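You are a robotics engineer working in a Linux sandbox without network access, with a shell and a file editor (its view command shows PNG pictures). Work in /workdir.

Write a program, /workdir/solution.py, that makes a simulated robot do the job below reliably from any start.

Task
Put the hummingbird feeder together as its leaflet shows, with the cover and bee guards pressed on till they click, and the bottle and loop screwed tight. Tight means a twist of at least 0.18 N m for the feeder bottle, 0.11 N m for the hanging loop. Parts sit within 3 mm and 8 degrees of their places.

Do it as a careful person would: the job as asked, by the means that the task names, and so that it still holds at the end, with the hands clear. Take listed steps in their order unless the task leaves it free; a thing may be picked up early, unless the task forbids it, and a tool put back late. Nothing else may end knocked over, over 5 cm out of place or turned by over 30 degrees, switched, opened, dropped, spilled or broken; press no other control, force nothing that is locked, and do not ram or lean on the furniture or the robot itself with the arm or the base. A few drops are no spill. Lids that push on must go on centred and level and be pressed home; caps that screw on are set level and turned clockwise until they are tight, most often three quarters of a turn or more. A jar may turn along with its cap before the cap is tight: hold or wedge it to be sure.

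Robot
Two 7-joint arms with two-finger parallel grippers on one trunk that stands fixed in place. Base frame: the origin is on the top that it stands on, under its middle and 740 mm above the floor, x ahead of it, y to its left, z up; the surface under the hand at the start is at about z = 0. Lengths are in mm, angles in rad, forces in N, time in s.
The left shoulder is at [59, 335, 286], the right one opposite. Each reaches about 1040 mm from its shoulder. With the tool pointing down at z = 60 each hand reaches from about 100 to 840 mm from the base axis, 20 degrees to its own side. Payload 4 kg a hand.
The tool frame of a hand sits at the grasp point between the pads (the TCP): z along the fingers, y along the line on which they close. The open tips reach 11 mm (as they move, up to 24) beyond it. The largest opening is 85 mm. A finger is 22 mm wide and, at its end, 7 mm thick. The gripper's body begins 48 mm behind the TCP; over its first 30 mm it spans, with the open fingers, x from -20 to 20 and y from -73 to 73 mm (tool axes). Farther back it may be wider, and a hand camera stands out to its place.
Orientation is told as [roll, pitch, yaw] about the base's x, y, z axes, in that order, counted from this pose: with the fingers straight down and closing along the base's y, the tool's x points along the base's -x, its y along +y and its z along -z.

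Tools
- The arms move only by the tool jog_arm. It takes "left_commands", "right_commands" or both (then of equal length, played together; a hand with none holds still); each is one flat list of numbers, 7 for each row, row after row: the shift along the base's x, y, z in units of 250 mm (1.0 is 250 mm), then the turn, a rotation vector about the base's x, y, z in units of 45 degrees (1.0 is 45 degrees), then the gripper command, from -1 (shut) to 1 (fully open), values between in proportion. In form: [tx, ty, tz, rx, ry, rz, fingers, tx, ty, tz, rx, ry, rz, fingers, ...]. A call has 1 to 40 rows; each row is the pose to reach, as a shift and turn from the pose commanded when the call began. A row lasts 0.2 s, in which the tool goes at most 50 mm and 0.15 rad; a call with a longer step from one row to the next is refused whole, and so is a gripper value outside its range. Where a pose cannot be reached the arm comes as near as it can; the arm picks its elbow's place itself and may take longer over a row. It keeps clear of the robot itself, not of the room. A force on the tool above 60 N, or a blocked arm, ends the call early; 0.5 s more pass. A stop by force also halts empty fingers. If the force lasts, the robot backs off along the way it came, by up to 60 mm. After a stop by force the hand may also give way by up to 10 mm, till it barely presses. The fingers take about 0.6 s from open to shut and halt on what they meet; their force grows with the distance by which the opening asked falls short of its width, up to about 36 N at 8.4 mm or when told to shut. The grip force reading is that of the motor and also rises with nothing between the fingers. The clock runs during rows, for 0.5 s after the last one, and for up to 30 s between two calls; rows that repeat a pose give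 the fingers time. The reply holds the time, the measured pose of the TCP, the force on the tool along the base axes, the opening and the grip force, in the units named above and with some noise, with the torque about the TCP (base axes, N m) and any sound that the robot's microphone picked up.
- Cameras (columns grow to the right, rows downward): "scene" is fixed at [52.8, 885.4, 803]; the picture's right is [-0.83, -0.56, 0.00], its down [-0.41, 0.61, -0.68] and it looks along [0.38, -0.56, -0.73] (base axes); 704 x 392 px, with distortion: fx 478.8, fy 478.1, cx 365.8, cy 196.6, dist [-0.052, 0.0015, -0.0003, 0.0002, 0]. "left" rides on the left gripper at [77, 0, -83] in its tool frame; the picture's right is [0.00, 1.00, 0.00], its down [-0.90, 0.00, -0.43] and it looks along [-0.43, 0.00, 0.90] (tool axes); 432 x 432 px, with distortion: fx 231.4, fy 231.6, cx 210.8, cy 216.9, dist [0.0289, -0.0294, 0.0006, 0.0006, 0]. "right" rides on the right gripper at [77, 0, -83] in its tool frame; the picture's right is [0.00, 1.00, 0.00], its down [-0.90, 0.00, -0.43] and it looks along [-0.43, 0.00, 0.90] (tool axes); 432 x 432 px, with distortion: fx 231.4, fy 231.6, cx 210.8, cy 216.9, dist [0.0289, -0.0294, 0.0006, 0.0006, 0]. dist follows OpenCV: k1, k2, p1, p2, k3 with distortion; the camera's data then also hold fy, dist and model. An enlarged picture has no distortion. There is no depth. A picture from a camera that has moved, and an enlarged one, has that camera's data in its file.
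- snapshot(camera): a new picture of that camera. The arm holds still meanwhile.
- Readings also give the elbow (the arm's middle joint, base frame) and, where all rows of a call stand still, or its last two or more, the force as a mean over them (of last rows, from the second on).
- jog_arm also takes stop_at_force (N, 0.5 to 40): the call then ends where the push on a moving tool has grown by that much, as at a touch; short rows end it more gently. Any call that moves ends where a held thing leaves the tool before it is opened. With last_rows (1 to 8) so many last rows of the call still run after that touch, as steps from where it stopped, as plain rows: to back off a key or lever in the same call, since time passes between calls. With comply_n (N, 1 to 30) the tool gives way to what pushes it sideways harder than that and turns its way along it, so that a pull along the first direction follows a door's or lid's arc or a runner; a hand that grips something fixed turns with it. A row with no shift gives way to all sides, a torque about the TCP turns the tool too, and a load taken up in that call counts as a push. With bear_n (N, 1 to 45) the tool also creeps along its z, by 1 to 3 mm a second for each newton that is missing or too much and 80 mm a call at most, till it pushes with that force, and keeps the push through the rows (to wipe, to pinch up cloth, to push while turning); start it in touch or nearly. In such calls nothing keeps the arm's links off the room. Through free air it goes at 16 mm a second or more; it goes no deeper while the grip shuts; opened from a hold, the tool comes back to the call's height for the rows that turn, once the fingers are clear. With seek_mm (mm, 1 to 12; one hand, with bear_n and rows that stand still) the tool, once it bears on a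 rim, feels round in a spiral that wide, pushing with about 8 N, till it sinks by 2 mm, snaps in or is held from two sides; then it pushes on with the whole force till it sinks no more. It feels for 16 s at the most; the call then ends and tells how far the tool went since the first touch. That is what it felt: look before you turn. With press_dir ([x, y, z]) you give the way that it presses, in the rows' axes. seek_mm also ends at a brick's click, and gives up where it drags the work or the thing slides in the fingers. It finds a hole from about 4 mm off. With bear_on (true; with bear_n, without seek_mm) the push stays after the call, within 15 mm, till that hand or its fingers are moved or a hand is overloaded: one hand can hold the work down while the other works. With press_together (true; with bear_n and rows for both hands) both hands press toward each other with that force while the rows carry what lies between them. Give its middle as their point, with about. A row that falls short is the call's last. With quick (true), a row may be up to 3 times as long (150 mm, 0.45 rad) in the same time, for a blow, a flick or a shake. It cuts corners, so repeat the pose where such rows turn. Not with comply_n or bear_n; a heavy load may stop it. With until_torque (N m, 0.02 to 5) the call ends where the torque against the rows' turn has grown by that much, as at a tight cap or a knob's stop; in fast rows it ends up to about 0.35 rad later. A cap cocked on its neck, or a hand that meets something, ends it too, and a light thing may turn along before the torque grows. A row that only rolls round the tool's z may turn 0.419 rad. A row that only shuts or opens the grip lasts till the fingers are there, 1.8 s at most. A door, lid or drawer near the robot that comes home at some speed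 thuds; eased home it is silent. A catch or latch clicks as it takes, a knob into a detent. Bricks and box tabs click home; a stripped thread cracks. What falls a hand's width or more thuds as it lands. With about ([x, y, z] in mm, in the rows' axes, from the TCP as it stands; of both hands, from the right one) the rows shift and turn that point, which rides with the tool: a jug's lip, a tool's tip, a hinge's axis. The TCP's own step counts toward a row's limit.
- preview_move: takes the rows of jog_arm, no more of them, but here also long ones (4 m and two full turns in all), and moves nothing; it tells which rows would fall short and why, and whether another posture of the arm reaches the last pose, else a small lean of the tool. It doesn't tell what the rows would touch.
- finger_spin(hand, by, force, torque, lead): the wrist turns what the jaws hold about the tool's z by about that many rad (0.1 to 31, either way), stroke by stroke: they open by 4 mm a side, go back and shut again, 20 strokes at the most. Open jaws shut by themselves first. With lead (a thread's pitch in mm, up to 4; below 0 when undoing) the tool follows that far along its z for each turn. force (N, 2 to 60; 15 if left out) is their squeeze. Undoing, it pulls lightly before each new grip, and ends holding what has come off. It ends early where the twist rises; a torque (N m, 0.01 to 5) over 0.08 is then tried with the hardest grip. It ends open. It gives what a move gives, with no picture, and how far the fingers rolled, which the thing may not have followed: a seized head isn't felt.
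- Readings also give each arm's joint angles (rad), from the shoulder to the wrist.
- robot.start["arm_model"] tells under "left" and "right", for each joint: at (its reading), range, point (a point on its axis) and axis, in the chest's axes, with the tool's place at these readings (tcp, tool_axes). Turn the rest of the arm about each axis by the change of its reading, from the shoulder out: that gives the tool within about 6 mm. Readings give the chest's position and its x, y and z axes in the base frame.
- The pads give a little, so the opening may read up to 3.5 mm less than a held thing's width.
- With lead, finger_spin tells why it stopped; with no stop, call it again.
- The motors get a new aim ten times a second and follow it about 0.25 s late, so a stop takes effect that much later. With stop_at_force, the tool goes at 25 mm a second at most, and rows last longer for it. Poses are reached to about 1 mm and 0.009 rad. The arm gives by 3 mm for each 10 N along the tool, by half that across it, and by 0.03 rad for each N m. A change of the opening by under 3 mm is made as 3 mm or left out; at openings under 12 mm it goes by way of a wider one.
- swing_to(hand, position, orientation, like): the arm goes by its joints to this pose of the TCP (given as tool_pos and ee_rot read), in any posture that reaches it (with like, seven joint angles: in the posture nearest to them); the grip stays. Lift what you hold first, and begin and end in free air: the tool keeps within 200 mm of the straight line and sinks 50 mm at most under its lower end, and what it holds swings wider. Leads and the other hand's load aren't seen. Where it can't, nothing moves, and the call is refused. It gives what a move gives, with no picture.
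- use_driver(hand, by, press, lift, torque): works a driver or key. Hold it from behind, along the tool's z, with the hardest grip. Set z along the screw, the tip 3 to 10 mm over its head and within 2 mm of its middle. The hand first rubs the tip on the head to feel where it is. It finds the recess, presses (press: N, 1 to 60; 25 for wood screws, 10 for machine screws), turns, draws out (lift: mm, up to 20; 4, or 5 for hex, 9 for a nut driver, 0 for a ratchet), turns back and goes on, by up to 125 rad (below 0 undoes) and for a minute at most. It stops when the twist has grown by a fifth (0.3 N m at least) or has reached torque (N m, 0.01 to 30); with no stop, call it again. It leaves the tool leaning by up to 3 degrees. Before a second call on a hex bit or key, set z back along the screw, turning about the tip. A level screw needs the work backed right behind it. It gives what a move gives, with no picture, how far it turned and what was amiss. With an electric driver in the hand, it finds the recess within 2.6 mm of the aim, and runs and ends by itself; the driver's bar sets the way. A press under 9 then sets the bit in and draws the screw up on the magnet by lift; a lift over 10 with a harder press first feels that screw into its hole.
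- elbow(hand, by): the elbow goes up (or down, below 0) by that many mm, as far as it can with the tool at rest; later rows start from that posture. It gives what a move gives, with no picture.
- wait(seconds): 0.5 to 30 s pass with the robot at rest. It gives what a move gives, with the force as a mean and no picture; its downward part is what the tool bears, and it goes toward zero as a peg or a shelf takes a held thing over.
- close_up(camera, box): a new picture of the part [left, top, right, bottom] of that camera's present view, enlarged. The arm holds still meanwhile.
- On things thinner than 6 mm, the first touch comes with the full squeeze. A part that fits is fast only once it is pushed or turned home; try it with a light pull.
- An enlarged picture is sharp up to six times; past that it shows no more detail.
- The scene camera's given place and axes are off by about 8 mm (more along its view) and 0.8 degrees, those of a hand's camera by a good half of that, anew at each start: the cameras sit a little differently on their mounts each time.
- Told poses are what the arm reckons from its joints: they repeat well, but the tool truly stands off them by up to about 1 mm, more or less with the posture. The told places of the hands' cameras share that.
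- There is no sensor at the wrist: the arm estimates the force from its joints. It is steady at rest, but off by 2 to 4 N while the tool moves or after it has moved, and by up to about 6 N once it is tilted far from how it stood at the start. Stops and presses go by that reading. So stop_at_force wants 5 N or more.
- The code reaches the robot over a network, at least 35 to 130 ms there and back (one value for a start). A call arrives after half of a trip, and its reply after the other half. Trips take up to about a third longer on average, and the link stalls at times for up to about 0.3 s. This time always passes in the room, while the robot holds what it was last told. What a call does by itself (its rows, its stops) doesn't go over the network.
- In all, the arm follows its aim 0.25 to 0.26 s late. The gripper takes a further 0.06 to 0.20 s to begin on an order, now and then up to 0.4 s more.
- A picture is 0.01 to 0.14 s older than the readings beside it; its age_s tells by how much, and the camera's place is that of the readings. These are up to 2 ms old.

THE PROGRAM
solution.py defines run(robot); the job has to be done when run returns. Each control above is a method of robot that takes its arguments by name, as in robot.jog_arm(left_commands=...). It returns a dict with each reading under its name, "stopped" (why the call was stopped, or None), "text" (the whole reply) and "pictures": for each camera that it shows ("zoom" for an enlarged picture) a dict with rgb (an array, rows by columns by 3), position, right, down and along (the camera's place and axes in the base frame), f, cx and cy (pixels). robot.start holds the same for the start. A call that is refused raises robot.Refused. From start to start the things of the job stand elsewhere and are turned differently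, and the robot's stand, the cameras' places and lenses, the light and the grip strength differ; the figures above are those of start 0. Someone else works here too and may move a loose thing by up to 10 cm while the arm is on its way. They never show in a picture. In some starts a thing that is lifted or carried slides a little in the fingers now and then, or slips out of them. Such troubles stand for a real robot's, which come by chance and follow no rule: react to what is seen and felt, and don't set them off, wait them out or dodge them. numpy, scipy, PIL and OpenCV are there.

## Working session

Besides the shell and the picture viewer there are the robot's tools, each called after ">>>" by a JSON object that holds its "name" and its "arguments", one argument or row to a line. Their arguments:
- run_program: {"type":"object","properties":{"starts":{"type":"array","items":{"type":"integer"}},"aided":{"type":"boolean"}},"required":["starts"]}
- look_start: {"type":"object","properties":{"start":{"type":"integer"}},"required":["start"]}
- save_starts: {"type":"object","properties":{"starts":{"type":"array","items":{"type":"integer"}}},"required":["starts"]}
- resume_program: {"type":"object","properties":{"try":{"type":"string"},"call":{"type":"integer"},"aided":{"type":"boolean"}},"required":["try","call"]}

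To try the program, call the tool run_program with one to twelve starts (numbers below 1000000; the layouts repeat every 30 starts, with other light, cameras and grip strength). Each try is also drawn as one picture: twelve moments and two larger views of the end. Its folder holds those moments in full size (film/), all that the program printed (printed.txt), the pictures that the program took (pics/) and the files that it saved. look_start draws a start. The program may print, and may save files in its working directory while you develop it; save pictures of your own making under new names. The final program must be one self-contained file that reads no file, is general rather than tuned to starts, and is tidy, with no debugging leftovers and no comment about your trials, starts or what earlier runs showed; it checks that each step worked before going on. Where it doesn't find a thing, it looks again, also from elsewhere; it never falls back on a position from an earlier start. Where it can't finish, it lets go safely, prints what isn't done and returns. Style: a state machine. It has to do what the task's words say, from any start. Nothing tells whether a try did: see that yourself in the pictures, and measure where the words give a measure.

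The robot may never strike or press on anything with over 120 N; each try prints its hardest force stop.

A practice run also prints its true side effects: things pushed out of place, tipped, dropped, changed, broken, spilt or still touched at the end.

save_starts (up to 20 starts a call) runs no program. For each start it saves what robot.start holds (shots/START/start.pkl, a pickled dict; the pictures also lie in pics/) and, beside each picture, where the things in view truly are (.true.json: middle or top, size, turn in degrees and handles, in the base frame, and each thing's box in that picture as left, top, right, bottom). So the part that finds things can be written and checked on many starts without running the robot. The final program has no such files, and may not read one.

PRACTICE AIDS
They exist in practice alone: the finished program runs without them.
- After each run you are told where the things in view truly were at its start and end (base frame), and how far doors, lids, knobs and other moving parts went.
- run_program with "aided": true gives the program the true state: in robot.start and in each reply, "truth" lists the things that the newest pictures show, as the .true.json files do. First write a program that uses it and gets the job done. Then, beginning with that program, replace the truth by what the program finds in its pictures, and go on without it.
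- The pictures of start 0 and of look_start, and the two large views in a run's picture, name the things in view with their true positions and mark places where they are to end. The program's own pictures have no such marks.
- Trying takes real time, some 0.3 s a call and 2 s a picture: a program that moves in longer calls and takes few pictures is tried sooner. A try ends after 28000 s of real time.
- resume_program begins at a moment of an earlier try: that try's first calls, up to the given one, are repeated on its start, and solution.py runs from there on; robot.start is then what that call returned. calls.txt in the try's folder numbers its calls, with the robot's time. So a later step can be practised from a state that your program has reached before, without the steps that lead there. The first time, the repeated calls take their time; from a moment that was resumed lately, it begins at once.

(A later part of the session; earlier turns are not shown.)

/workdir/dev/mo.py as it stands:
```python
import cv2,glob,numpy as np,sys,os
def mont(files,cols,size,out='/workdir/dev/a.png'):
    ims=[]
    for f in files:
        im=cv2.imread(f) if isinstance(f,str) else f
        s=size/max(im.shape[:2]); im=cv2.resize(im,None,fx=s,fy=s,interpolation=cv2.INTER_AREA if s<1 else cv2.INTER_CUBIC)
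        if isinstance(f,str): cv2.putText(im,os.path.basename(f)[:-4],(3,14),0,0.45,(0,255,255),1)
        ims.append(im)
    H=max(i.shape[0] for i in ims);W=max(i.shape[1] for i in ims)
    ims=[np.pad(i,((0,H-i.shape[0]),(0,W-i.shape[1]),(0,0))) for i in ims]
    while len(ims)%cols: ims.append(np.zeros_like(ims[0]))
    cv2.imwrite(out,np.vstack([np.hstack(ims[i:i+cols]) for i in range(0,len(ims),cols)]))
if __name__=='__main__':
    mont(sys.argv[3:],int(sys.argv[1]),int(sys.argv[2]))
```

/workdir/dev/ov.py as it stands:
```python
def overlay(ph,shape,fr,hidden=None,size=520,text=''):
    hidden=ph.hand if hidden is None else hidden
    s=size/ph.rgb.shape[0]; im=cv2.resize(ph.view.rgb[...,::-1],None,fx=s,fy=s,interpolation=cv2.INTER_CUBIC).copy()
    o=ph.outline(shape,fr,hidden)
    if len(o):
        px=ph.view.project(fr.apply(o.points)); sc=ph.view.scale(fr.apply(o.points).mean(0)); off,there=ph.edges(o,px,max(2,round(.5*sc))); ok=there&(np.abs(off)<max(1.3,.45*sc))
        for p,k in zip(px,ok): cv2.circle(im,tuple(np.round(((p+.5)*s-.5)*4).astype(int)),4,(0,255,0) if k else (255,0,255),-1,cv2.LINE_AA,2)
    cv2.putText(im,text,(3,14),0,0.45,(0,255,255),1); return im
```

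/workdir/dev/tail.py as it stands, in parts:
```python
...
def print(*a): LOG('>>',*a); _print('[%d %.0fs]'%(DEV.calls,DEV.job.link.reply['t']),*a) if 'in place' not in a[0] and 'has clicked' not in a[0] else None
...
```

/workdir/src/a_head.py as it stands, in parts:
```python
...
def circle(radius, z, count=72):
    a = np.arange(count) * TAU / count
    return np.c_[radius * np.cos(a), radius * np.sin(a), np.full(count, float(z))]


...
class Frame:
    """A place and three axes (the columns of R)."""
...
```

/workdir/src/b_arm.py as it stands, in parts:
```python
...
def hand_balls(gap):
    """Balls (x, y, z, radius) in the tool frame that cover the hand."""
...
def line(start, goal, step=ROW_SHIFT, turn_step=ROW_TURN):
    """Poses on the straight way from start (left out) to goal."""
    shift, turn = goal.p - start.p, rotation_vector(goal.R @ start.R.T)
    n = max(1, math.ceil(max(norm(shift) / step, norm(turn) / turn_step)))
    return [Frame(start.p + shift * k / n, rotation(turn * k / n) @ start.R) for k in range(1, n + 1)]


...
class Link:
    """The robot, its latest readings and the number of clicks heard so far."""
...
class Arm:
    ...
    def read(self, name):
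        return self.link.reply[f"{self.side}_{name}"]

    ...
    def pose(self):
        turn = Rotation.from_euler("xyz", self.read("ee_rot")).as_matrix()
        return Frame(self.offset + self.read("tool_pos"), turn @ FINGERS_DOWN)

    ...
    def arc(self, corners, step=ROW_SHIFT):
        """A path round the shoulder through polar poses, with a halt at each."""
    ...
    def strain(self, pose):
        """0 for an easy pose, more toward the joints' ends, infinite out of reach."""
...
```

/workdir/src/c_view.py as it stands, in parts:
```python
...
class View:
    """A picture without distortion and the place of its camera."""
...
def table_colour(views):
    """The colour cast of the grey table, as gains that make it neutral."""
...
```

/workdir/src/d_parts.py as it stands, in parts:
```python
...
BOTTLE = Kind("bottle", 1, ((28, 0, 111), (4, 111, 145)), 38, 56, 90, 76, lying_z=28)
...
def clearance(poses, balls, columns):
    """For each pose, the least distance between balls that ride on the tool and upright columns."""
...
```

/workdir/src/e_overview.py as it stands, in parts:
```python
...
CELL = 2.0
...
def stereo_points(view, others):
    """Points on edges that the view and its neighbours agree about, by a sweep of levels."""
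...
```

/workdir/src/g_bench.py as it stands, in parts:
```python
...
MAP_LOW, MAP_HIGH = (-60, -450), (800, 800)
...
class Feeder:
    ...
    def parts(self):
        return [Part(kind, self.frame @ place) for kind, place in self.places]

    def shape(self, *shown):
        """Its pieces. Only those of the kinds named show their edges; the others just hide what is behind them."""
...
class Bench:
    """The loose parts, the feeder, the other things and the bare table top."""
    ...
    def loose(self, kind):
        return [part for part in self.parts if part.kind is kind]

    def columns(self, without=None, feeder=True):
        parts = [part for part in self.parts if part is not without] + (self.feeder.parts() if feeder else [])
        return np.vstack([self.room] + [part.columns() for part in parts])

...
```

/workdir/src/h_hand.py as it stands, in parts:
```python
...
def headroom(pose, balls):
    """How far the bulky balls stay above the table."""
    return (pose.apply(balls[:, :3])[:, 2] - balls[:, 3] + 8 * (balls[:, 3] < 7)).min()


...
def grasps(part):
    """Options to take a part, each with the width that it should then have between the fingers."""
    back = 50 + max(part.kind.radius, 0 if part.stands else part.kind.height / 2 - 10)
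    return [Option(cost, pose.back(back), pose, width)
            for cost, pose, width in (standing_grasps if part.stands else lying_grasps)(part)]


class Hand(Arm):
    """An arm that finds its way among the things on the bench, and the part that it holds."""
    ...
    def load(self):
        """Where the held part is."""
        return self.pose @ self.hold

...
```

```bash
cd /workdir && cat src/j_job.py; cat dev/tail.py
```

```text
# --------------------------------------------------------------------------- the job

PARKING_WAY = [tool_pose([450, -350, 430], -0.8), tool_pose([250, -650, 430], -1.6)]
NECK_GAP, NECK_TOP = 29.0, 50.0    # at this opening the fingertips stand on the rim of the cover's neck
MOST_TROUBLES = 24


class State(Enum):
    START = auto()
    SURVEY = auto()
    CALIBRATE = auto()
    CHOOSE = auto()
    CLEAR_SITE = auto()
    FETCH = auto()
    LAY_BASIN = auto()
    MOUNT = auto()
    PRESS = auto()
    SCREW = auto()
    TIGHTEN = auto()
    CONFIRM = auto()
    RECOVER = auto()
    FINISH = auto()
    DONE = auto()


def hops(step):
    """Level shifts to try: none at first, then rings round that."""
    rings = [circle(k * step, 0, 6 * k) @ turn_z(0.5 * k) for k in (1, 2)]
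    return np.vstack([np.zeros(3), *rings])


def brace_pose(guard, bearing):
    """The tool pose that takes a mounted bee guard from outside, over the rim of its flower."""
    pose = tool_pose([0, 0, 0], bearing, math.radians(60))
    return pose.moved(guard + UP * 5.5 - pose.R @ [-10, 0, tip_reach(GUARD.width)])


class Job:
    """The state machine. Each state is a method that returns the next state."""

    def __init__(self, robot):
        self.link, self.bench = Link(robot), Bench()
        self.feeder = self.bench.feeder
        self.hand, self.helper = Hand(self.link, "left", self.bench), Hand(self.link, "right", self.bench)
        self.eye = Eye(self.hand)
        self.part = None           # the loose part that is being worked on
        self.owed = None           # the state that the part last put on still has to go through
        self.brace = None          # the helper's way back while it holds the feeder
        self.pictures, self.surveys, self.calibrated = [], 0, False
        self.clicks, self.troubles, self.lost = 0, Counter(), False

    def run(self):
        state = State.START
        while state is not State.DONE:
            try:
                state = getattr(self, state.name.lower())()
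            except (Trouble, self.link.robot.Refused) as trouble:
                print(f"{state.name.lower()}: {trouble}")
                self.troubles[self.part] += 1
                self.lost |= isinstance(trouble, Lost)
                if state is State.FINISH:
                    break
                state = State.RECOVER if sum(self.troubles.values()) < MOST_TROUBLES else State.FINISH
        print("not done: " + ", ".join(self.undone()) if self.undone() else "the feeder is put together")

    def undone(self):
        missing = [kind.name for kind in KINDS if self.feeder.count(kind) < kind.count]
        return missing + ([f"{self.owed.name.lower()} the {self.feeder.places[-1][0].name}"] if self.owed else [])

    # ---- states

    def start(self):
        """The helper goes out of the way and out of the pictures."""
        helper = self.helper
        way = [helper.aim, helper.aim.moved(UP * (PARKING_WAY[0].p[2] - helper.aim.p[2])), *PARKING_WAY]
        helper.follow([pose for a, b in zip(way, way[1:]) for pose in line(a, b)])
        helper.picture()
        return State.SURVEY

    def survey(self):
        self.pictures = self.eye.sweep(0.08 * wrap(self.surveys, 3))
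        self.surveys += 1
        self.eye.study(self.pictures)
        self.lost = False
        if not self.feeder.places:
            self.bench.site = None
        return State.CHOOSE if self.calibrated else State.CALIBRATE

    def calibrate(self):
        def awkward(guard):
            room = distances([guard.frame.p], self.bench.columns()[self.bench.columns()[:, 3] > 45])[0]
            return abs(self.hand.polar(guard.frame)[0] - 400) + 2 * max(0, 130 - room)

        for guard in sorted(self.bench.loose(GUARD), key=awkward):
            if self.eye.calibrate(guard):
                self.calibrated = True
                self.eye.study(self.pictures)
                return State.CHOOSE
        raise Lost("the camera could not be checked on a bee guard")

    def choose(self):
        """Picks what to do next, in the leaflet's order."""
        bench = self.bench
        if self.owed:
            return self.owed
        kind = next((kind for kind in KINDS if self.feeder.count(kind) < kind.count), None)
        if kind is None:
            return State.FINISH
        if not bench.loose(kind):
            raise Lost(f"no {kind.name} is in sight")
        if bench.site is None:
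            bench.choose_site(self.hand.shoulder, self.helper.shoulder)
        in_the_way = bench.in_the_way() if kind is BASIN else []
        self.part = min(in_the_way or bench.loose(kind),
                        key=lambda part: (self.troubles[part], norm(part.frame.p - bench.site)))
        return State.CLEAR_SITE if in_the_way else State.FETCH

    def clear_site(self):
        self.take(self.part)
        self.put_aside(stand=self.part.stands)
        return State.CHOOSE

    def fetch(self):
        """Takes the part. One that is not held as it has to go on is stood on the table and taken anew."""
        part, hand = self.part, self.hand
        self.take(part)
        if part.kind is BASIN:
            return State.LAY_BASIN
        if part.stands and (part.kind in (COVER, PERCH) or abs(hand.pose.lean) < 0.05):
            return State.MOUNT
        self.put_aside(stand=can_stand(hand.hold) or part.stands)
        return State.CHOOSE

    def lay_basin(self):
        self.put_down([(0, upright(self.bench.site, yaw)) for yaw in YAWS])
        self.bench.parts.remove(self.part)
        self.feeder.frame = self.part.frame
        self.feeder.places.append((BASIN, ORIGIN))
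        self.owed = State.CONFIRM
        return self.owed

    def mount(self):
        """Looks at the feeder past the held part, then feels the part into its place."""
        hand, feeder, kind = self.hand, self.feeder, self.part.kind
        for _ in range(3):
            option = hand.reach(self.mountings(), kind.opening, self.bench.columns(self.part, feeder=False))
            before = feeder.frame
            self.eye.locate_rod() if kind in (MOAT, LOOP) else self.eye.locate_feeder()
            if alike(before, feeder.frame, 10, 0.15):
                break
        place, turn = option.detail
        self.clicks = self.link.clicks
        self.insert(feeder.frame @ place @ upright([0, 0, 0], turn))
        if kind is COVER:
            feeder.frame = upright(hand.load.p * [1, 1, 0], hand.load.yaw)
        self.bench.parts.remove(self.part)
        feeder.places.append((kind, place))
        self.owed = State.SCREW if FITTINGS[kind].pitch else State.PRESS if kind in (COVER, GUARD) else State.CONFIRM
        if kind not in (GUARD, BOTTLE, LOOP):
            hand.let_go(hand.width + 7, 50)
        return self.owed

    def press(self):
        """Presses the cover or a guard till it clicks: in the grip if it is still held, else with the fingertips."""
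        hand, (kind, place) = self.hand, self.feeder.places[-1]
        gap, top = (NECK_GAP, NECK_TOP) if kind is COVER else (0, GUARD.seat + GUARD.height)
        if not hand.held:
            option = self.hover(place, top + tip_reach(gap), gap)
            self.eye.locate_feeder()
            pose = tool_pose([*(self.feeder.frame @ place).p[:2], option.pose.p[2]], option.pose.yaw)
            hand.go(pose.back(14))
            hand.feel(pose.back(-2))
        for push in (22, 34, 45, 45):
            if self.link.clicks == self.clicks:
                hand.bear(push)
        hand.let_go(kind.opening if hand.held else gap, 50)
        if self.link.clicks == self.clicks:
            raise Trouble(f"the {kind.name} has not clicked")
        print(f"the {kind.name} has clicked")
        self.owed = State.CONFIRM
        return self.owed

    def screw(self):
        """Runs the thread down, the feeder standing free, till the part sinks no more."""
        hand, kind = self.hand, self.feeder.places[-1][0]
        per_rad = FITTINGS[kind].pitch / TAU
        self.hold_top()
        hand.bear(8)
        for _ in range(10):
            height = hand.load.p[2]
            if height < kind.seat + 0.4:
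                break
            if hand.stroke < 1:
                self.wind_back()
            angle = min(hand.stroke, (height - kind.seat) / per_rad + 0.3)
            hand.roll(-angle, bear_n=8)
            if height - hand.load.p[2] < 0.3 * angle * per_rad and height < kind.seat + 3:
                break
        if hand.load.p[2] > kind.seat + 3:
            raise Trouble(f"the {kind.name} does not go down its thread")
        self.owed = State.TIGHTEN
        return self.owed

    def tighten(self):
        """Turns the part in small steps; the helper holds the feeder at a guard and feels the twist."""
        hand, kind = self.hand, self.feeder.places[-1][0]
        self.hold_top()
        clockwise = heading(self.hold_feeder() - PI / 2)

        def turn(angle, **options):
            hand.roll(angle, **options)
            return clockwise @ self.helper.read("mean force") * PORT_CIRCLE / 1000

        twists, wanted = [turn(0, bear_n=15)], FITTINGS[kind].torque
        while twists[-1] - min(twists[-16:]) < wanted and twists[-1] - min(twists) < wanted + 0.12:
            if len(twists) > 60 or hand.stroke < 0.1:
                raise Trouble(f"the {kind.name} is not tight yet")
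            twists.append(turn(-0.065, bear_n=15))
        twist = twists[-1] - min(twists[-16:])
        hand.ease()
        for _ in range(5):
            if turn(0.07) < twists[-1] - 0.7 * twist:
                break
        print(f"the {kind.name} is tight at {twist:.2f} N m")
        self.owed = State.CONFIRM
        hand.let_go(kind.opening, 70)
        self.free_feeder()
        return self.owed

    def confirm(self):
        """Looks whether the part last put on sits at its place."""
        feeder, (kind, place) = self.feeder, self.feeder.places[-1]
        self.hover(place, kind.seat + kind.height + 25, max(self.hand.gap, 40))
        photo = self.eye.locate_feeder()
        self.owed = None
        if kind in (PERCH, FLOWER, MOAT) and not self.eye.sees_in_place(photo, kind, place):
            feeder.places.pop()
            raise Lost(f"the {kind.name} is not at its place")
        self.bench.site = feeder.frame.p
        print(f"the {kind.name} is in place")
        return State.CHOOSE

    def recover(self):
        self.make_safe()
        return State.SURVEY if self.lost else State.CHOOSE

    def finish(self):
        self.make_safe()
        self.hand.rise(max(0.0, 320 - self.hand.pose.p[2]))
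        return State.DONE

    # ---- what the states are made of

    def make_safe(self):
        """Lets go of the feeder, and lays down a loose part that is still held."""
        hand = self.hand
        if hand.held in self.bench.parts:
            self.put_aside(stand=hand.held.stands)
        elif hand.held or hand.asked == 0:
            hand.let_go(hand.gap + 14, 70)
        self.free_feeder()

    def take(self, part):
        """Looks at the part from near by till the plan stands, then grips it."""
        hand, chosen = self.hand, None
        gap = part.kind.opening + 6 * (not part.stands)
        columns = self.bench.columns(part, feeder=part in self.bench.parts)
        for _ in range(5):
            options = grasps(part)
            for option in options if chosen else []:
                option.cost += 2 * (not alike(option.pose, chosen.pose, 30, 0.2))
            option = hand.reach(options, gap, columns)
            if chosen and alike(option.pose, chosen.pose, 12, 0.2):
                return hand.grip(part, option.pose, option.detail)
            chosen = option
            self.eye.locate(part)
        raise Trouble(f"no steady plan to take the {part.kind.name}")

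    def put_down(self, frames):
        """Sets the held part on the table in the easiest of these frames (cost, frame)."""
        hand, part = self.hand, self.hand.held
        poses = [(cost, frame @ hand.hold.inverse(), frame) for cost, frame in frames]
        gap = part.kind.opening + 6 * (not part.stands)
        option = hand.reach([Option(cost, pose.moved(UP * 50), pose, frame) for cost, pose, frame in poses], gap)
        hand.go(option.pose.moved(UP * 22))
        hand.feel(option.pose.moved(-UP * 4), 6, 2)
        hand.check_hold()
        part.frame = Frame(np.r_[hand.load.p[:2], option.detail.p[2]], option.detail.R)
        hand.let_go(gap, 45)

    def put_aside(self, stand):
        """Sets the held part on a free spot: upright, or lying with its top toward the shoulder."""
        hand, part, kind = self.hand, self.hand.held, self.hand.held.kind
        frames = []
        for cost, point in self.bench.free_spots(hand.shoulder, part, kind.radius if stand else kind.height / 2):
            reach, bearing = hand.polar(upright(point))[:2]
            if stand:
                frames += [(cost, upright(point, yaw)) for yaw in YAWS[::2]]
            else:
                frames += [(cost + abs(turn) + max(0, 430 - reach) / 30, lying(kind, point, bearing + PI + turn))
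                           for turn in np.linspace(-1.5, 1.5, 7)]
        self.put_down(frames)

    def mountings(self):
        """Options to put the held part on, each with its place on the feeder and its turn there."""
        hand, feeder, kind = self.hand, self.feeder, self.part.kind
        fitting, tool, options = FITTINGS[kind], hand.hold.inverse(), []
        above = max(part.columns()[:, 3].max() for part in feeder.parts()) + (45 if kind is COVER else 16) - kind.seat
        for place in feeder.open_places(kind):
            if kind is PERCH:
                turns = np.arange(4) * PI / 2
            elif kind.count > 1:
                turns = math.atan2(place.p[1], place.p[0]) - tool.yaw + np.array([0, PI])
            else:
                turns = YAWS
            for turn in turns:
                pose = feeder.frame @ place @ upright([0, 0, 0], turn) @ tool
                near = pose.moved(UP * above + fitting.aside * heading(pose.yaw))
                cost = abs(hand.polar(pose)[3] - FIRST_TWIST + 0.2) if fitting.pitch else 0
                options.append(Option(cost, near, pose, (place, turn)))
        return options

    def insert(self, seat):
        """Lowers the held part toward its seat; where it lands on a rim, tries again a little to each side."""
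        hand, kind = self.hand, self.part.kind
        fitting = FITTINGS[kind]

        def pose(height, shift):
            return seat.moved(UP * (height - kind.seat) + shift) @ hand.hold.inverse()

        way = [pose(hand.load.p[2], 0)] * 2
        for shift in hops(fitting.hop):
            way = line(hand.aim, way[0]) + line(way[0], pose(fitting.rim + 4, shift))
            hand.follow(way + way[-1:])
            hand.feel(pose(fitting.goal, shift), 6, 1.5)
            hand.check_hold()
            if hand.load.p[2] < fitting.caught:
                return
            way = [Frame(np.r_[hand.aim.p[:2], hand.pose.p[2] + 3], hand.aim.R)]
        hand.rise(25)
        raise Trouble(f"the {kind.name} does not go into its place")

    def hover(self, place, height, gap):
        """Goes with the fingers straight down over a place on the feeder, from where the TCP can sink to the height."""
        point = np.r_[(self.feeder.frame @ place).p[:2], height]
        poses = [tool_pose(point, yaw) for yaw in [self.hand.aim.yaw, *YAWS]]
        options = [Option(0.5 * abs(wrap(pose.yaw - poses[0].yaw)), pose.back(35), pose) for pose in poses]
        return self.hand.reach(options, gap, self.bench.columns(feeder=False))

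    def hold_top(self):
        """Takes the bottle or loop on the feeder again, if the hand has let go of it."""
        if not self.hand.held:
            self.take(self.feeder.parts()[-1])

    def wind_back(self):
        """Takes the part anew with the wrist turned back; the loop's ring allows only half turns."""
        angle, period = FIRST_TWIST - self.hand.polar_now()[3], self.hand.held.kind.period
        angle = angle // period * period if period else angle
        if angle > 0.3:
            self.hand.regrip(angle)

    def hold_feeder(self):
        """The helper takes a bee guard, which is first turned its way; tells the guard's bearing."""
        hand, helper, feeder = self.hand, self.helper, self.feeder
        columns, spins = self.bench.columns(feeder=False), np.arange(12) * PI / 24
        for attempt in range(6):
            if hand.stroke < 2.8:
                self.wind_back()
            feeder.frame = upright(hand.load.p * [1, 1, 0], feeder.frame.yaw)
            self.eye.locate_feeder(turn_known=False)
            costs = [next(helper.ranked(self.braces(spin), 26, columns), [math.inf])[0] + 0.7 * (spin > 0) + 0.2 * spin
                     for spin in spins]
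            spin = spins[np.argmin(costs)]
            if spin == 0 or attempt > 2:
                try:
                    option = helper.reach(self.braces(0), 26, columns, [[*feeder.frame.p[:2], 100, 700]])
                except Trouble:
                    spin = spin or 0.3
                else:
                    self.brace = option.near
                    helper.close_at(option.pose, GUARD.width, GUARD.name)
                    return option.detail
            hand.roll(-spin, bear_n=8)
        raise Trouble("the right hand cannot get at the feeder")

    def braces(self, spin):
        """The helper's options to take a guard once the feeder has turned clockwise by spin."""
        frame, options = self.feeder.frame, []
        for bearing in frame.yaw - spin + np.arange(4) * PI / 2:
            pose = brace_pose(frame.p + PORT_CIRCLE * heading(bearing) + UP * GUARD.seat, bearing)
            crowding = max(0.0, -math.cos(bearing - self.hand.polar(frame)[1]))
            options.append(Option(3 * crowding, pose.back(110), pose, bearing))
        return options

    def free_feeder(self):
        if self.brace:
            self.helper.fingers(26)
            self.helper.go(self.brace)
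            self.brace = None
            self.helper.travel(PARKING_WAY[-1])


def run(robot):
    Job(robot).run()


# ======================= development only
import re, pickle, time, traceback, os
NAMES={'feeder basin':BASIN,'feeder cover':COVER,'perch ring':PERCH,'feeder flower':FLOWER,'bee guard':GUARD,'feeder bottle':BOTTLE,'ant moat':MOAT,'hanging loop':LOOP}
np.set_printoptions(precision=1,suppress=True,linewidth=220)
class DEV: log=[]; truth=[]; n=0; job=None; photos=[]; fits=0; sweeps=[]; t0=time.time(); calls=0
def LOG(*a): DEV.log.append(' '.join(str(x) for x in a))
_print=print
def print(*a): LOG('>>',*a); _print('[%d %.0fs]'%(DEV.calls,DEV.job.link.reply['t']),*a) if 'in place' not in a[0] and 'has clicked' not in a[0] else None
def true_of(kind,p):
    c=[t for t in DEV.truth if NAMES.get(t['name']) is kind]
    t=min(c,key=lambda t:norm(np.subtract(t['centre'],p)),default=None)
    return t and 'T %s d=%s yaw %s tilt %s z %s'%(t['centre'],np.subtract(t['centre'],p),t['yaw'],t['tilt'],t['foot_top_z'])
class Spy:
    def __init__(s,r): s.r=r; s.start=r.start; s.Refused=r.Refused
    def __getattr__(s,name):
        def call(**k):
            DEV.calls+=1
            try: r=getattr(s.r,name)(**k)
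            except s.r.Refused as e: LOG('  #%d REFUSED'%DEV.calls,name,e); raise
            if r.get('truth'): DEV.truth=r['truth']
            if name in('jog_arm','elbow'):
                side='right' if 'right_commands' in k or k.get('hand')=='right' else 'left'
                extra=[re.sub(r'stopped in row (\d+) .\w+ hand.: the force.*',r'STOP\1',l)[:170] for l in r['text'].split('\n') if not l.startswith(('left_','right_','chest','t:')) and 'joints allow' not in l and 'approached as far' not in l or 'approached as far' in l and name!='elbow']
                LOG('  #%d t%.0f'%(DEV.calls,r['t']),side[0],name[:3],len(k.get(side+'_commands',[]))//7,''.join('%s%s'%(a[:2],b) for a,b in k.items() if 'commands' not in a and name!='elbow'),r[side+'_tool_pos'],'F',r[side+'_force'],'g',r[side+'_finger_gap'],*(['Rm',r.get('right_mean force')] if DEV.job.brace else []),*extra)
            elif name=='preview_move' and 'short' in r['text']: LOG('  #%d preview'%DEV.calls,r['text'][:260].replace('\n',' '))
            return r
        return call
def wrapm(cls,name,before=None,after=None):
    f=getattr(cls,name)
    def g(self,*a,**k):
        if before: before(self,*a,**k)
        r=f(self,*a,**k)
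        if after: after(self,r,*a,**k)
        return r
    setattr(cls,name,g)
for st in State:
    if st is not State.DONE: wrapm(Job,st.name.lower(),lambda j,st=st:LOG('==',st.name,j.part and j.part.kind.name,'real %.0f'%(time.time()-DEV.t0)))
def overlay(ph,shape,fr,hidden,size=432,text=''):
    s=size/ph.rgb.shape[0]; im=cv2.resize(ph.view.rgb[...,::-1],None,fx=s,fy=s,interpolation=cv2.INTER_CUBIC).copy()
    o=ph.outline(shape,fr,hidden)
    if len(o):
        px=ph.view.project(fr.apply(o.points)); sc=ph.view.scale(fr.apply(o.points).mean(0)); off,there=ph.edges(o,px,max(2,round(.7*sc))); ok=there&(np.abs(off)<max(1.3,.6*sc))
        for p,k in zip(px,ok): cv2.circle(im,tuple(np.round(((p+.5)*s-.5)*4).astype(int)),3,(0,255,0) if k else (255,0,255),-1,cv2.LINE_AA,2)
    cv2.putText(im,text,(3,14),0,0.45,(0,255,255),1); return im
def spyfit(f):
    def g(photo,shape,guess,hidden,reach,*a,**k):
        t=time.time(); r=f(photo,shape,guess,hidden,reach,*a,**k); DEV.fits+=1
        txt='#%d.%d sup %.2f len %d'%(DEV.calls,DEV.fits,r.support,r.length)
        LOG('   fit',txt,'reach',reach,r.frame.p,'moved',r.frame.p-guess.p,'yaw %.1f'%math.degrees(r.frame.yaw),'doubt %.2f %.2f %.3f'%tuple(r.doubt[[0,1,5]]),'%.1fs'%(time.time()-t))
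        cv2.imwrite('fit_%04d_%03d.jpg'%(DEV.calls,DEV.fits),overlay(photo,shape,r.frame,hidden,text=txt)); return r
    return g
find_upright=spyfit(find_upright)
def _loc(e,r,part): LOG('   located',part.kind.name,part.middle,'yaw %.0f'%math.degrees(part.frame.yaw if part.stands else part.bearing),true_of(part.kind,part.middle))
wrapm(Eye,'locate',after=_loc)
def _feed(e,r,*a,**k):
    f=e.hand.bench.feeder; h=e.hand
    p=f.parts()[min(1,len(f.places)-1)]; LOG('   feeder',f.frame.p,'yaw %.1f'%math.degrees(f.frame.yaw),true_of(p.kind,p.middle))
    if h.held: LOG('   held',true_of(h.held.kind,Part(h.held.kind,h.load).middle))
    else: p=f.parts()[-1]; LOG('   last',p.kind.name,true_of(p.kind,p.middle))
wrapm(Eye,'locate_feeder',after=_feed); wrapm(Eye,'locate_rod',after=_feed)
def _pic(a,r,box=None):
    h=DEV.job.hand; DEV.photos.append(dict(call=DEV.calls,pic=r,truth=DEV.truth,gap=a.gap,held=h.held and h.held.kind.name,load=(h.load.p,h.load.R),side=a.side))
wrapm(Arm,'picture',after=_pic)
def _read(b,r,*a):
    for p in b.parts: LOG('   map',p.kind.name,p.middle,'' if p.stands else 'lying %.0f'%math.degrees(p.bearing))
wrapm(Bench,'read',after=_read)
wrapm(Bench,'choose_site',after=lambda b,r,*a:LOG('   site',b.site,[p.kind.name for p in b.in_the_way()]))
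wrapm(Hand,'reach',after=lambda h,o,*a,**k:LOG('   reached',h.side,o.pose.p,'twist %.2f lean %.0f cost %.1f'%(h.polar(o.pose)[3],math.degrees(o.pose.lean),o.cost)))
wrapm(Eye,'calibrate',after=lambda e,r,g:LOG('   calibrated',r,e.mount_error.p,rotation_vector(e.mount_error.R)*1000,'offset',e.hand.offset))
def _zlog(h,r,*a,**k):
    if h.held: LOG('     foot',h.load.p)
wrapm(Hand,'feel',after=_zlog); wrapm(Hand,'roll',after=_zlog); wrapm(Hand,'bear',after=_zlog)
def run(robot):
    DEV.job=job=Job(Spy(robot))
    try: job.run()
    except BaseException: LOG(traceback.format_exc()); _print(traceback.format_exc()[-600:])
    finally:
        open('log.txt','w').write('\n'.join(DEV.log)+'\n')
        pickle.dump(dict(photos=DEV.photos,error=(job.eye.mount_error.p,job.eye.mount_error.R),gains=job.eye.gains,start={k:v for k,v in robot.start.items()}),open('data.pkl','wb'))
```

```bash
cd /workdir && ls runs/029_start2 | grep -v '^fit_' ; grep -n '>>\|== SURVEY\|   map\|   site' runs/029_start2/log.txt | head -70
```

```text
calls.txt
data.pkl
film
film.png
log.txt
pics
printed.txt
solution.py
3:== SURVEY None real 8
23:   map basin [280. 186.  12.] 
24:   map cover [210.  352.   16.5] 
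25:   map perch ring [190. -26.  12.] 
26:   map flower [180. 226.   5.] 
27:   map flower [ 444. -126.    5.] 
28:   map flower [480. -32.   5.] 
29:   map flower [352. 336.   5.] 
30:   map bee guard [ 448. -230.    7.] 
31:   map bee guard [ 340. -116.    7.] 
32:   map bee guard [542. -32.   7.] 
33:   map bottle [398. 412.  28.] lying 0
34:   map ant moat [394. 200.  11.] 
35:   map hanging loop [ 418. -342.   10.] lying -108
69:   map basin [284. 188.  12.] 
70:   map cover [214.  352.   16.5] 
71:   map perch ring [196. -34.  12.] 
72:   map flower [184. 224.   5.] 
73:   map flower [358. 336.   5.] 
74:   map flower [ 442. -120.    5.] 
75:   map flower [478. -26.   5.] 
76:   map bee guard [464. 320.   7.] 
77:   map bee guard [ 338. -108.    7.] 
78:   map bee guard [ 446. -224.    7.] 
79:   map bee guard [538. -26.   7.] 
80:   map bottle [394. 414.  28.] lying 0
81:   map ant moat [394. 202.  11.] 
82:   map hanging loop [382.  38.  10.] lying 120
84:   site [388. 166.   0.] ['ant moat']
129:>> the basin is in place
147:>> mount: the cover has slipped out of the fingers
152:== SURVEY cover real 317
172:   map cover [216.  354.   16.5] 
173:   map perch ring [196. -34.  12.] 
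174:   map flower [184. 224.   5.] 
175:   map flower [358. 336.   5.] 
176:   map flower [ 442. -118.    5.] 
177:   map flower [478. -26.   5.] 
178:   map bee guard [466. 320.   7.] 
179:   map bee guard [ 446. -222.    7.] 
180:   map bee guard [ 340. -108.    7.] 
181:   map bee guard [538. -26.   7.] 
182:   map bottle [394. 414.  28.] lying 0
183:   map ant moat [342. -36.  11.] 
184:   map hanging loop [382.  38.  10.] lying 120
224:>> the cover has clicked
231:>> the cover is in place
262:>> the perch ring is in place
312:>> the flower is in place
343:>> the flower is in place
393:>> the flower is in place
424:>> the flower is in place
451:>> the bee guard has clicked
458:>> the bee guard is in place
485:>> the bee guard has clicked
492:>> the bee guard is in place
528:>> the bee guard has clicked
535:>> the bee guard is in place
562:>> the bee guard has clicked
569:>> the bee guard is in place
572:>> fetch: the left hand finds no clear pose within reach
576:>> fetch: the left hand finds no clear pose within reach
580:>> fetch: the left hand finds no clear pose within reach
584:>> fetch: the left hand finds no clear pose within reach
588:>> fetch: the left hand finds no clear pose within reach
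592:>> fetch: the left hand finds no clear pose within reach
596:>> fetch: the left hand finds no clear pose within reach
600:>> fetch: the left hand finds no clear pose within reach
604:>> fetch: the left hand finds no clear pose within reach
608:>> fetch: the left hand finds no clear pose within reach
```

View /workdir/runs/029_start2/film.png

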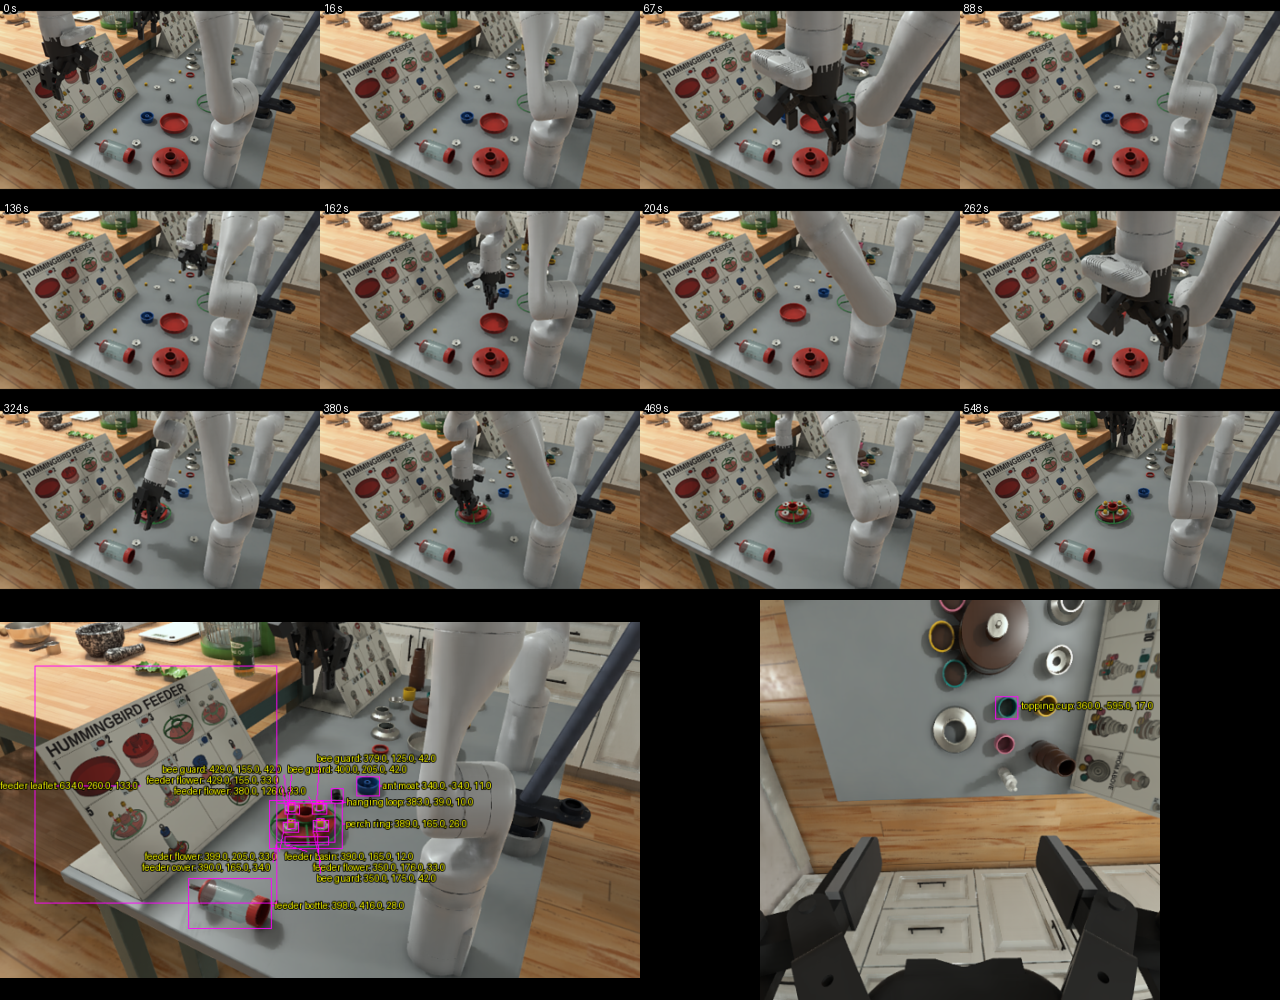

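```bash
cd /workdir && cat dev/load.py dev/t9.py dev/sub.py; sed -n 100,152p runs/029_start2/log.txt | cut -c1-230
```

```text
import pickle,glob,sys,time
sys.path.insert(0,'/workdir/dev')
from mo import mont
for f in sorted(glob.glob('/workdir/src/[a-y]_*.py')): exec(compile(open(f).read(),f,'exec'))
ID=Frame(np.zeros(3),np.eye(3))
NAMES={'feeder basin':BASIN,'feeder cover':COVER,'perch ring':PERCH,'feeder flower':FLOWER,'bee guard':GUARD,'feeder bottle':BOTTLE,'ant moat':MOAT,'hanging loop':LOOP}
def true_parts(T):
    parts=[]
    for t in T:
        if t['name'] in NAMES:
            c=t['centre'];k=NAMES[t['name']]; a=math.radians(t['yaw'])
            parts.append(Part(k,lying(k,c,a if k is BOTTLE else a-PI/2) if t['tilt'] else upright([c[0],c[1],0],a)))
    return parts
exec(open('/workdir/dev/ov.py').read())
exec(open('/workdir/dev/load.py').read())
class R: pass
r=R(); r.start=pickle.load(open('shots/0/start.pkl','rb'))
link=Link(r); b=Bench(); H=Hand(link,'right',b); L=Hand(link,'left',b)
print(H.shoulder,L.shoulder)
for y in range(450,-101,-50):
    row=[]
    for x in (300,350,400,450,500):
        s=''
        for a in np.radians(np.arange(-180,1,10)):
            p=brace_pose(np.array([x,y,35.])+41*heading(a),a); st=max(H.strain(p),H.strain(p.back(110)))
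            c=clearance([p,p.back(110)],hand_balls(26),ROBOT_COLUMNS).min()
            s+='.' if st==math.inf else 'x' if c<20 else '#' if st<0.3 else '+' if st<1.5 else '-'
        row.append(s+' %3d/%3d'%(math.hypot(x-59,y-335),math.hypot(x-59,y+335)))
    print('%4d'%y,' | '.join(row))
def sub(f,a,b):
    f=f if '/' in f else __import__('glob').glob('/workdir/src/%s_*.py'%f)[0]
    s=open(f).read(); assert s.count(a)==1,(f,a,s.count(a)); open(f,'w').write(s.replace(a,b))
def between(f,a,b,new):
    f=f if '/' in f else __import__('glob').glob('/workdir/src/%s_*.py'%f)[0]
    s=open(f).read(); assert s.count(a)==1,(f,a,s.count(a)); i=s.index(a); j=s.index(b,i) if b else len(s); open(f,'w').write(s[:i]+new+s[j:])
  #98 t154 l jog 2  [340.0, -33.6, 27.0] F [-0.3, 1.3, 0.6] g 53.2
  #99 t156 l jog 3  [339.0, -34.3, 27.2] F [0.6, 0.8, 0.3] g 70.8
  #100 t157 l jog 2  [340.0, -34.1, 72.0] F [0.1, 0.7, 0.4] g 70.8
== CHOOSE ant moat real 279
== FETCH basin real 279
  #102 t159 l jog 9  [320.9, 150.3, 142.3] F [-0.7, 0.6, -1.2] g 24.4
   reached left [321.8 150.2  37.4] twist -1.75 lean -0 cost 0.0
   fit #103.2 sup 0.93 len 322 reach 8 [284.3 184.9   0. ] moved [ 0.3 -3.1  0. ] yaw -0.0 doubt 0.07 0.05 0.000 0.0s
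   located basin [284.3 184.9  12. ] yaw -0 T [284.0, 186.0, 12.0] d=[-0.3  1.1  0. ] yaw -97.0 tilt 0 z [0.0, 24.0]
  #105 t160 l jog 2  [321.2, 147.7, 142.4] F [-1.0, 0.7, 0.1] g 24.4
   reached left [322.1 147.1  37.4] twist -1.75 lean -0 cost 0.0
  #106 t162 l jog 3  [321.8, 147.6, 79.3] F [-0.3, 1.2, 0.1] g 24.4
  #107 t165 l jog 14 st8 [322.0, 147.6, 37.7] F [-0.2, 1.7, 0.8] g 24.4
  #108 t167 l jog 3  [320.9, 147.2, 38.3] F [-1.3, 2.0, 2.6] g 4.4
== LAY_BASIN basin real 288
  #110 t169 l jog 7  [425.1, 127.4, 88.4] F [-1.0, 0.4, -1.0] g 3.6
   reached left [425.6 127.4  38.4] twist -1.85 lean 0 cost 0.0
  #111 t170 l jog 2  [424.6, 128.1, 60.2] F [-1.0, 0.9, 0.1] g 3.6
  #112 t173 l jog 13 st6 [425.7, 127.6, 38.3] F [1.2, 0.2, 2.4] g 4.0 STOP13
     foot [388.2 166.1   0.8]
  #113 t174 l jog 2  [425.8, 127.7, 39.0] F [1.5, -0.4, 1.3] g 4.0
  #114 t175 l jog 3  [425.4, 128.0, 37.9] F [0.2, 0.5, 0.0] g 24.0
  #115 t176 l jog 3  [425.2, 128.0, 83.8] F [0.8, 0.6, -1.7] g 24.0
== CONFIRM basin real 298
  #117 t178 l jog 5  [387.6, 166.6, 84.5] F [0.1, 0.4, -1.1] g 40.0
   reached left [388.2 166.1  49. ] twist -1.89 lean -0 cost 0.0
   fit #118.3 sup 0.88 len 275 reach 6 [388.5 164.1   0. ] moved [ 0.3 -2.1  0. ] yaw -0.0 doubt 0.10 0.10 0.000 0.0s
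   feeder [388.5 164.1   0. ] yaw -0.0 T [389.0, 165.0, 12.0] d=[0.5 0.9 0. ] yaw -97.0 tilt 0 z [0.0, 24.0]
   last basin T [389.0, 165.0, 12.0] d=[0.5 0.9 0. ] yaw -97.0 tilt 0 z [0.0, 24.0]
>> the basin is in place
== CHOOSE basin real 300
== FETCH cover real 300
  #120 t181 l jog 12  [253.9, 392.6, 139.8] F [0.3, -0.1, -1.4] g 54.0
   reached left [221.  359.   42.1] twist -2.53 lean -26 cost 0.9
   fit #121.4 sup 0.99 len 470 reach 8 [215.4 353.7   0. ] moved [1.4 1.7 0. ] yaw 26.6 doubt 0.04 0.05 0.004 0.2s
   located cover [215.4 353.7  16.5] yaw 27 T [215.0, 354.0, 17.0] d=[-0.4  0.3  0.5] yaw -153.0 tilt 0 z [0.0, 33.0]
  #123 t184 l jog 9  [269.5, 335.4, 140.0] F [0.1, 0.2, -0.7] g 54.0
   reached left [224.8 350.6  42.1] twist -3.59 lean -26 cost 2.9
   fit #124.5 sup 1.00 len 468 reach 8 [215.7 353.6   0. ] moved [ 0.3 -0.1  0. ] yaw 26.7 doubt 0.04 0.04 0.004 0.1s
   located cover [215.7 353.6  16.5] yaw 27 T [215.0, 354.0, 17.0] d=[-0.7  0.4  0.5] yaw -153.0 tilt 0 z [0.0, 33.0]
  #126 t185 l jog 1  [269.6, 335.6, 139.9] F [0.1, 0.3, -0.8] g 54.0
   reached left [225.1 350.5  42.1] twist -3.58 lean -26 cost 0.9
  #127 t186 l jog 3  [241.6, 345.2, 80.2] F [-0.9, 0.2, 0.5] g 54.0
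  #128 t189 l jog 15 st8 [225.0, 350.9, 42.1] F [0.8, 0.0, 1.3] g 54.0
  #129 t191 l jog 3  [225.0, 350.8, 42.0] F [0.9, 0.5, 1.3] g 38.4
== MOUNT cover real 312
  #131 t192 l jog 10  [249.1, 338.8, 111.1] F [-0.7, 1.5, -1.0] g 0.0 stopped in row 5 (left hand): the held thing left the tool; the commanded pose is now the measured one
>> mount: the cover has slipped out of the fingers
== RECOVER cover real 314
  #132 t193 l jog 2  [249.1, 338.8, 111.1] F [-0.9, 1.3, -1.1] g 0.0
  #133 t195 l jog 3  [249.1, 338.8, 111.1] F [-0.9, 1.3, -0.9] g 14.0
  #134 t196 l jog 3  [249.2, 338.9, 181.5] F [-0.5, 0.4, -0.3] g 14.0
== SURVEY cover real 317
```

```bash
cd /workdir && cat > dev/rb.py <<'EOF'
exec(open('/workdir/dev/load.py').read())
import os
np.set_printoptions(precision=1,suppress=True,linewidth=200)
class R: pass
def load_run(run):
    D=pickle.load(open('/workdir/runs/%s/data.pkl'%run,'rb'))
    wide=[p for p in D['photos'] if p['side']=='left' and 'dist' in p['pic']]
    D['sweeps']=[wide[k:k+18] for k in range(0,len(wide)-17,18)]
    D['err']=Frame(*D['error'])
    return D
def clouds_of(D,run,k):
    f='/workdir/dev/cache_%s_%d.pkl'%(run,k)
    views=[View(p['pic'],D['err']) for p in D['sweeps'][k]]
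    if os.path.exists(f): return views,pickle.load(open(f,'rb'))
    clouds=[stereo_points(arc[k],[arc[k-1],arc[k+1]]) for arc in (views[:10],views[10:]) for k in range(1,len(arc)-1)]
    pickle.dump(clouds,open(f,'wb')); return views,clouds
def rebuild(run,k=0,feeder=None):
    D=load_run(run); r=R(); r.start=D['start']; link=Link(r); b=Bench()
    if feeder: feeder(b.feeder)
    views,clouds=clouds_of(D,run,k)
    b.read(views,table_colour(views),clouds)
    return D,b,Hand(link,'left',b),Hand(link,'right',b),views,clouds
def draw(b,name='/workdir/dev/a.png',extra=()):
    s=1.0; im=np.full((int(900*s),int(1250*s),3),255,np.uint8)
    def px(x,y): return (int((800-y)*s),int((830-x)*s))
    for i in range(0,b.margins.shape[0],2):
        for j in range(0,b.margins.shape[1],2):
            if b.margins[i,j]>0: cv2.circle(im,px(MAP_LOW[0]+j*CELL,MAP_LOW[1]+i*CELL),3,(225,225,225),-1)
    for x,y,r,t in b.room:
        c=cv2.applyColorMap(np.uint8([[min(255,t)]]),cv2.COLORMAP_JET)[0,0]
        cv2.circle(im,px(x,y),int(r*s),tuple(int(v) for v in c),-1)
    for p in b.parts+b.feeder.parts():
        for x,y,r,t in p.columns(): cv2.circle(im,px(x,y),int(r*s),(0,0,0),1)
    for x,y in extra: cv2.drawMarker(im,px(x,y),(255,0,255),0,10)
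    for v in range(0,801,100): cv2.putText(im,str(v),px(v,795),0,0.4,(0,0,0))
    for v in range(-400,801,100): cv2.putText(im,str(v),px(-55,v),0,0.4,(0,0,0))
    cv2.imwrite(name,im); return im
EOF
cat > dev/t10.py <<'EOF'
exec(open('/workdir/dev/rb.py').read())
D,b,L,H,views,clouds=rebuild('029_start2',0)
draw(b)
part=b.loose(BOTTLE)[0]
cols=b.columns(part)
for o in grasps(part):
    balls=hand_balls(82)
    print('%.2f'%o.cost,'yaw %.0f lean %.0f'%(math.degrees(o.pose.yaw),math.degrees(o.pose.lean)),'strain %.1f %.1f'%(L.strain(o.near),L.strain(o.pose)),'head %.0f'%headroom(o.pose,balls),'room %.0f'%clearance([o.pose]+line(o.pose,o.near,20),balls,cols).min(), 'nearroom %.0f'%clearance([o.near],balls,cols).min())
EOF
python3 dev/t10.py
```

```text
4.65 yaw -0 lean -38 strain inf inf head 22 room 12 nearroom 12
4.52 yaw -0 lean -30 strain inf inf head 22 room 14 nearroom 30
4.39 yaw -0 lean -23 strain inf inf head 22 room 15 nearroom 49
4.26 yaw -0 lean -15 strain 0.8 1.3 head 23 room 15 nearroom 55
4.13 yaw -0 lean -7 strain 1.3 1.1 head 24 room 15 nearroom 60
4.00 yaw -0 lean -0 strain 1.7 1.7 head 24 room 16 nearroom 60
4.13 yaw -0 lean 7 strain 1.9 2.0 head 24 room 16 nearroom 60
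4.26 yaw -0 lean 15 strain 2.1 2.1 head 23 room 15 nearroom 60
0.31 yaw -0 lean 23 strain 2.2 2.2 head 22 room 13 nearroom 60
0.05 yaw -0 lean 30 strain 2.3 2.3 head 22 room 7 nearroom 58
0.21 yaw -0 lean 38 strain 2.4 2.3 head 22 room 2 nearroom 27
0.47 yaw -0 lean 45 strain 2.9 2.4 head 22 room -19 nearroom -18
0.73 yaw -0 lean 53 strain inf 2.4 head 22 room -52 nearroom -48
0.99 yaw -0 lean 60 strain inf 2.7 head 14 room -52 nearroom -43
4.65 yaw 180 lean 38 strain inf inf head 22 room 12 nearroom 12
4.52 yaw 180 lean 30 strain inf inf head 22 room 14 nearroom 30
4.39 yaw 180 lean 23 strain inf inf head 22 room 15 nearroom 52
4.26 yaw 180 lean 15 strain 0.0 0.6 head 23 room 15 nearroom 60
4.13 yaw 180 lean 7 strain 0.0 0.0 head 24 room 15 nearroom 60
4.00 yaw 180 lean -0 strain 0.0 0.0 head 24 room 16 nearroom 60
0.84 yaw 180 lean -7 strain 0.0 0.0 head 24 room 16 nearroom 60
0.58 yaw 180 lean -15 strain 0.0 0.0 head 23 room 15 nearroom 60
0.31 yaw 180 lean -23 strain 0.0 0.0 head 22 room 13 nearroom 48
0.05 yaw 180 lean -30 strain 0.0 0.0 head 22 room 7 nearroom 23
0.21 yaw 180 lean -38 strain 0.0 0.0 head 22 room -5 nearroom -5
0.47 yaw 180 lean -45 strain 0.5 0.0 head 15 room -21 nearroom -21
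0.73 yaw 180 lean -53 strain inf 0.0 head -1 room -52 nearroom -48
0.99 yaw 180 lean -60 strain inf 0.3 head -17 room -52 nearroom -43
```

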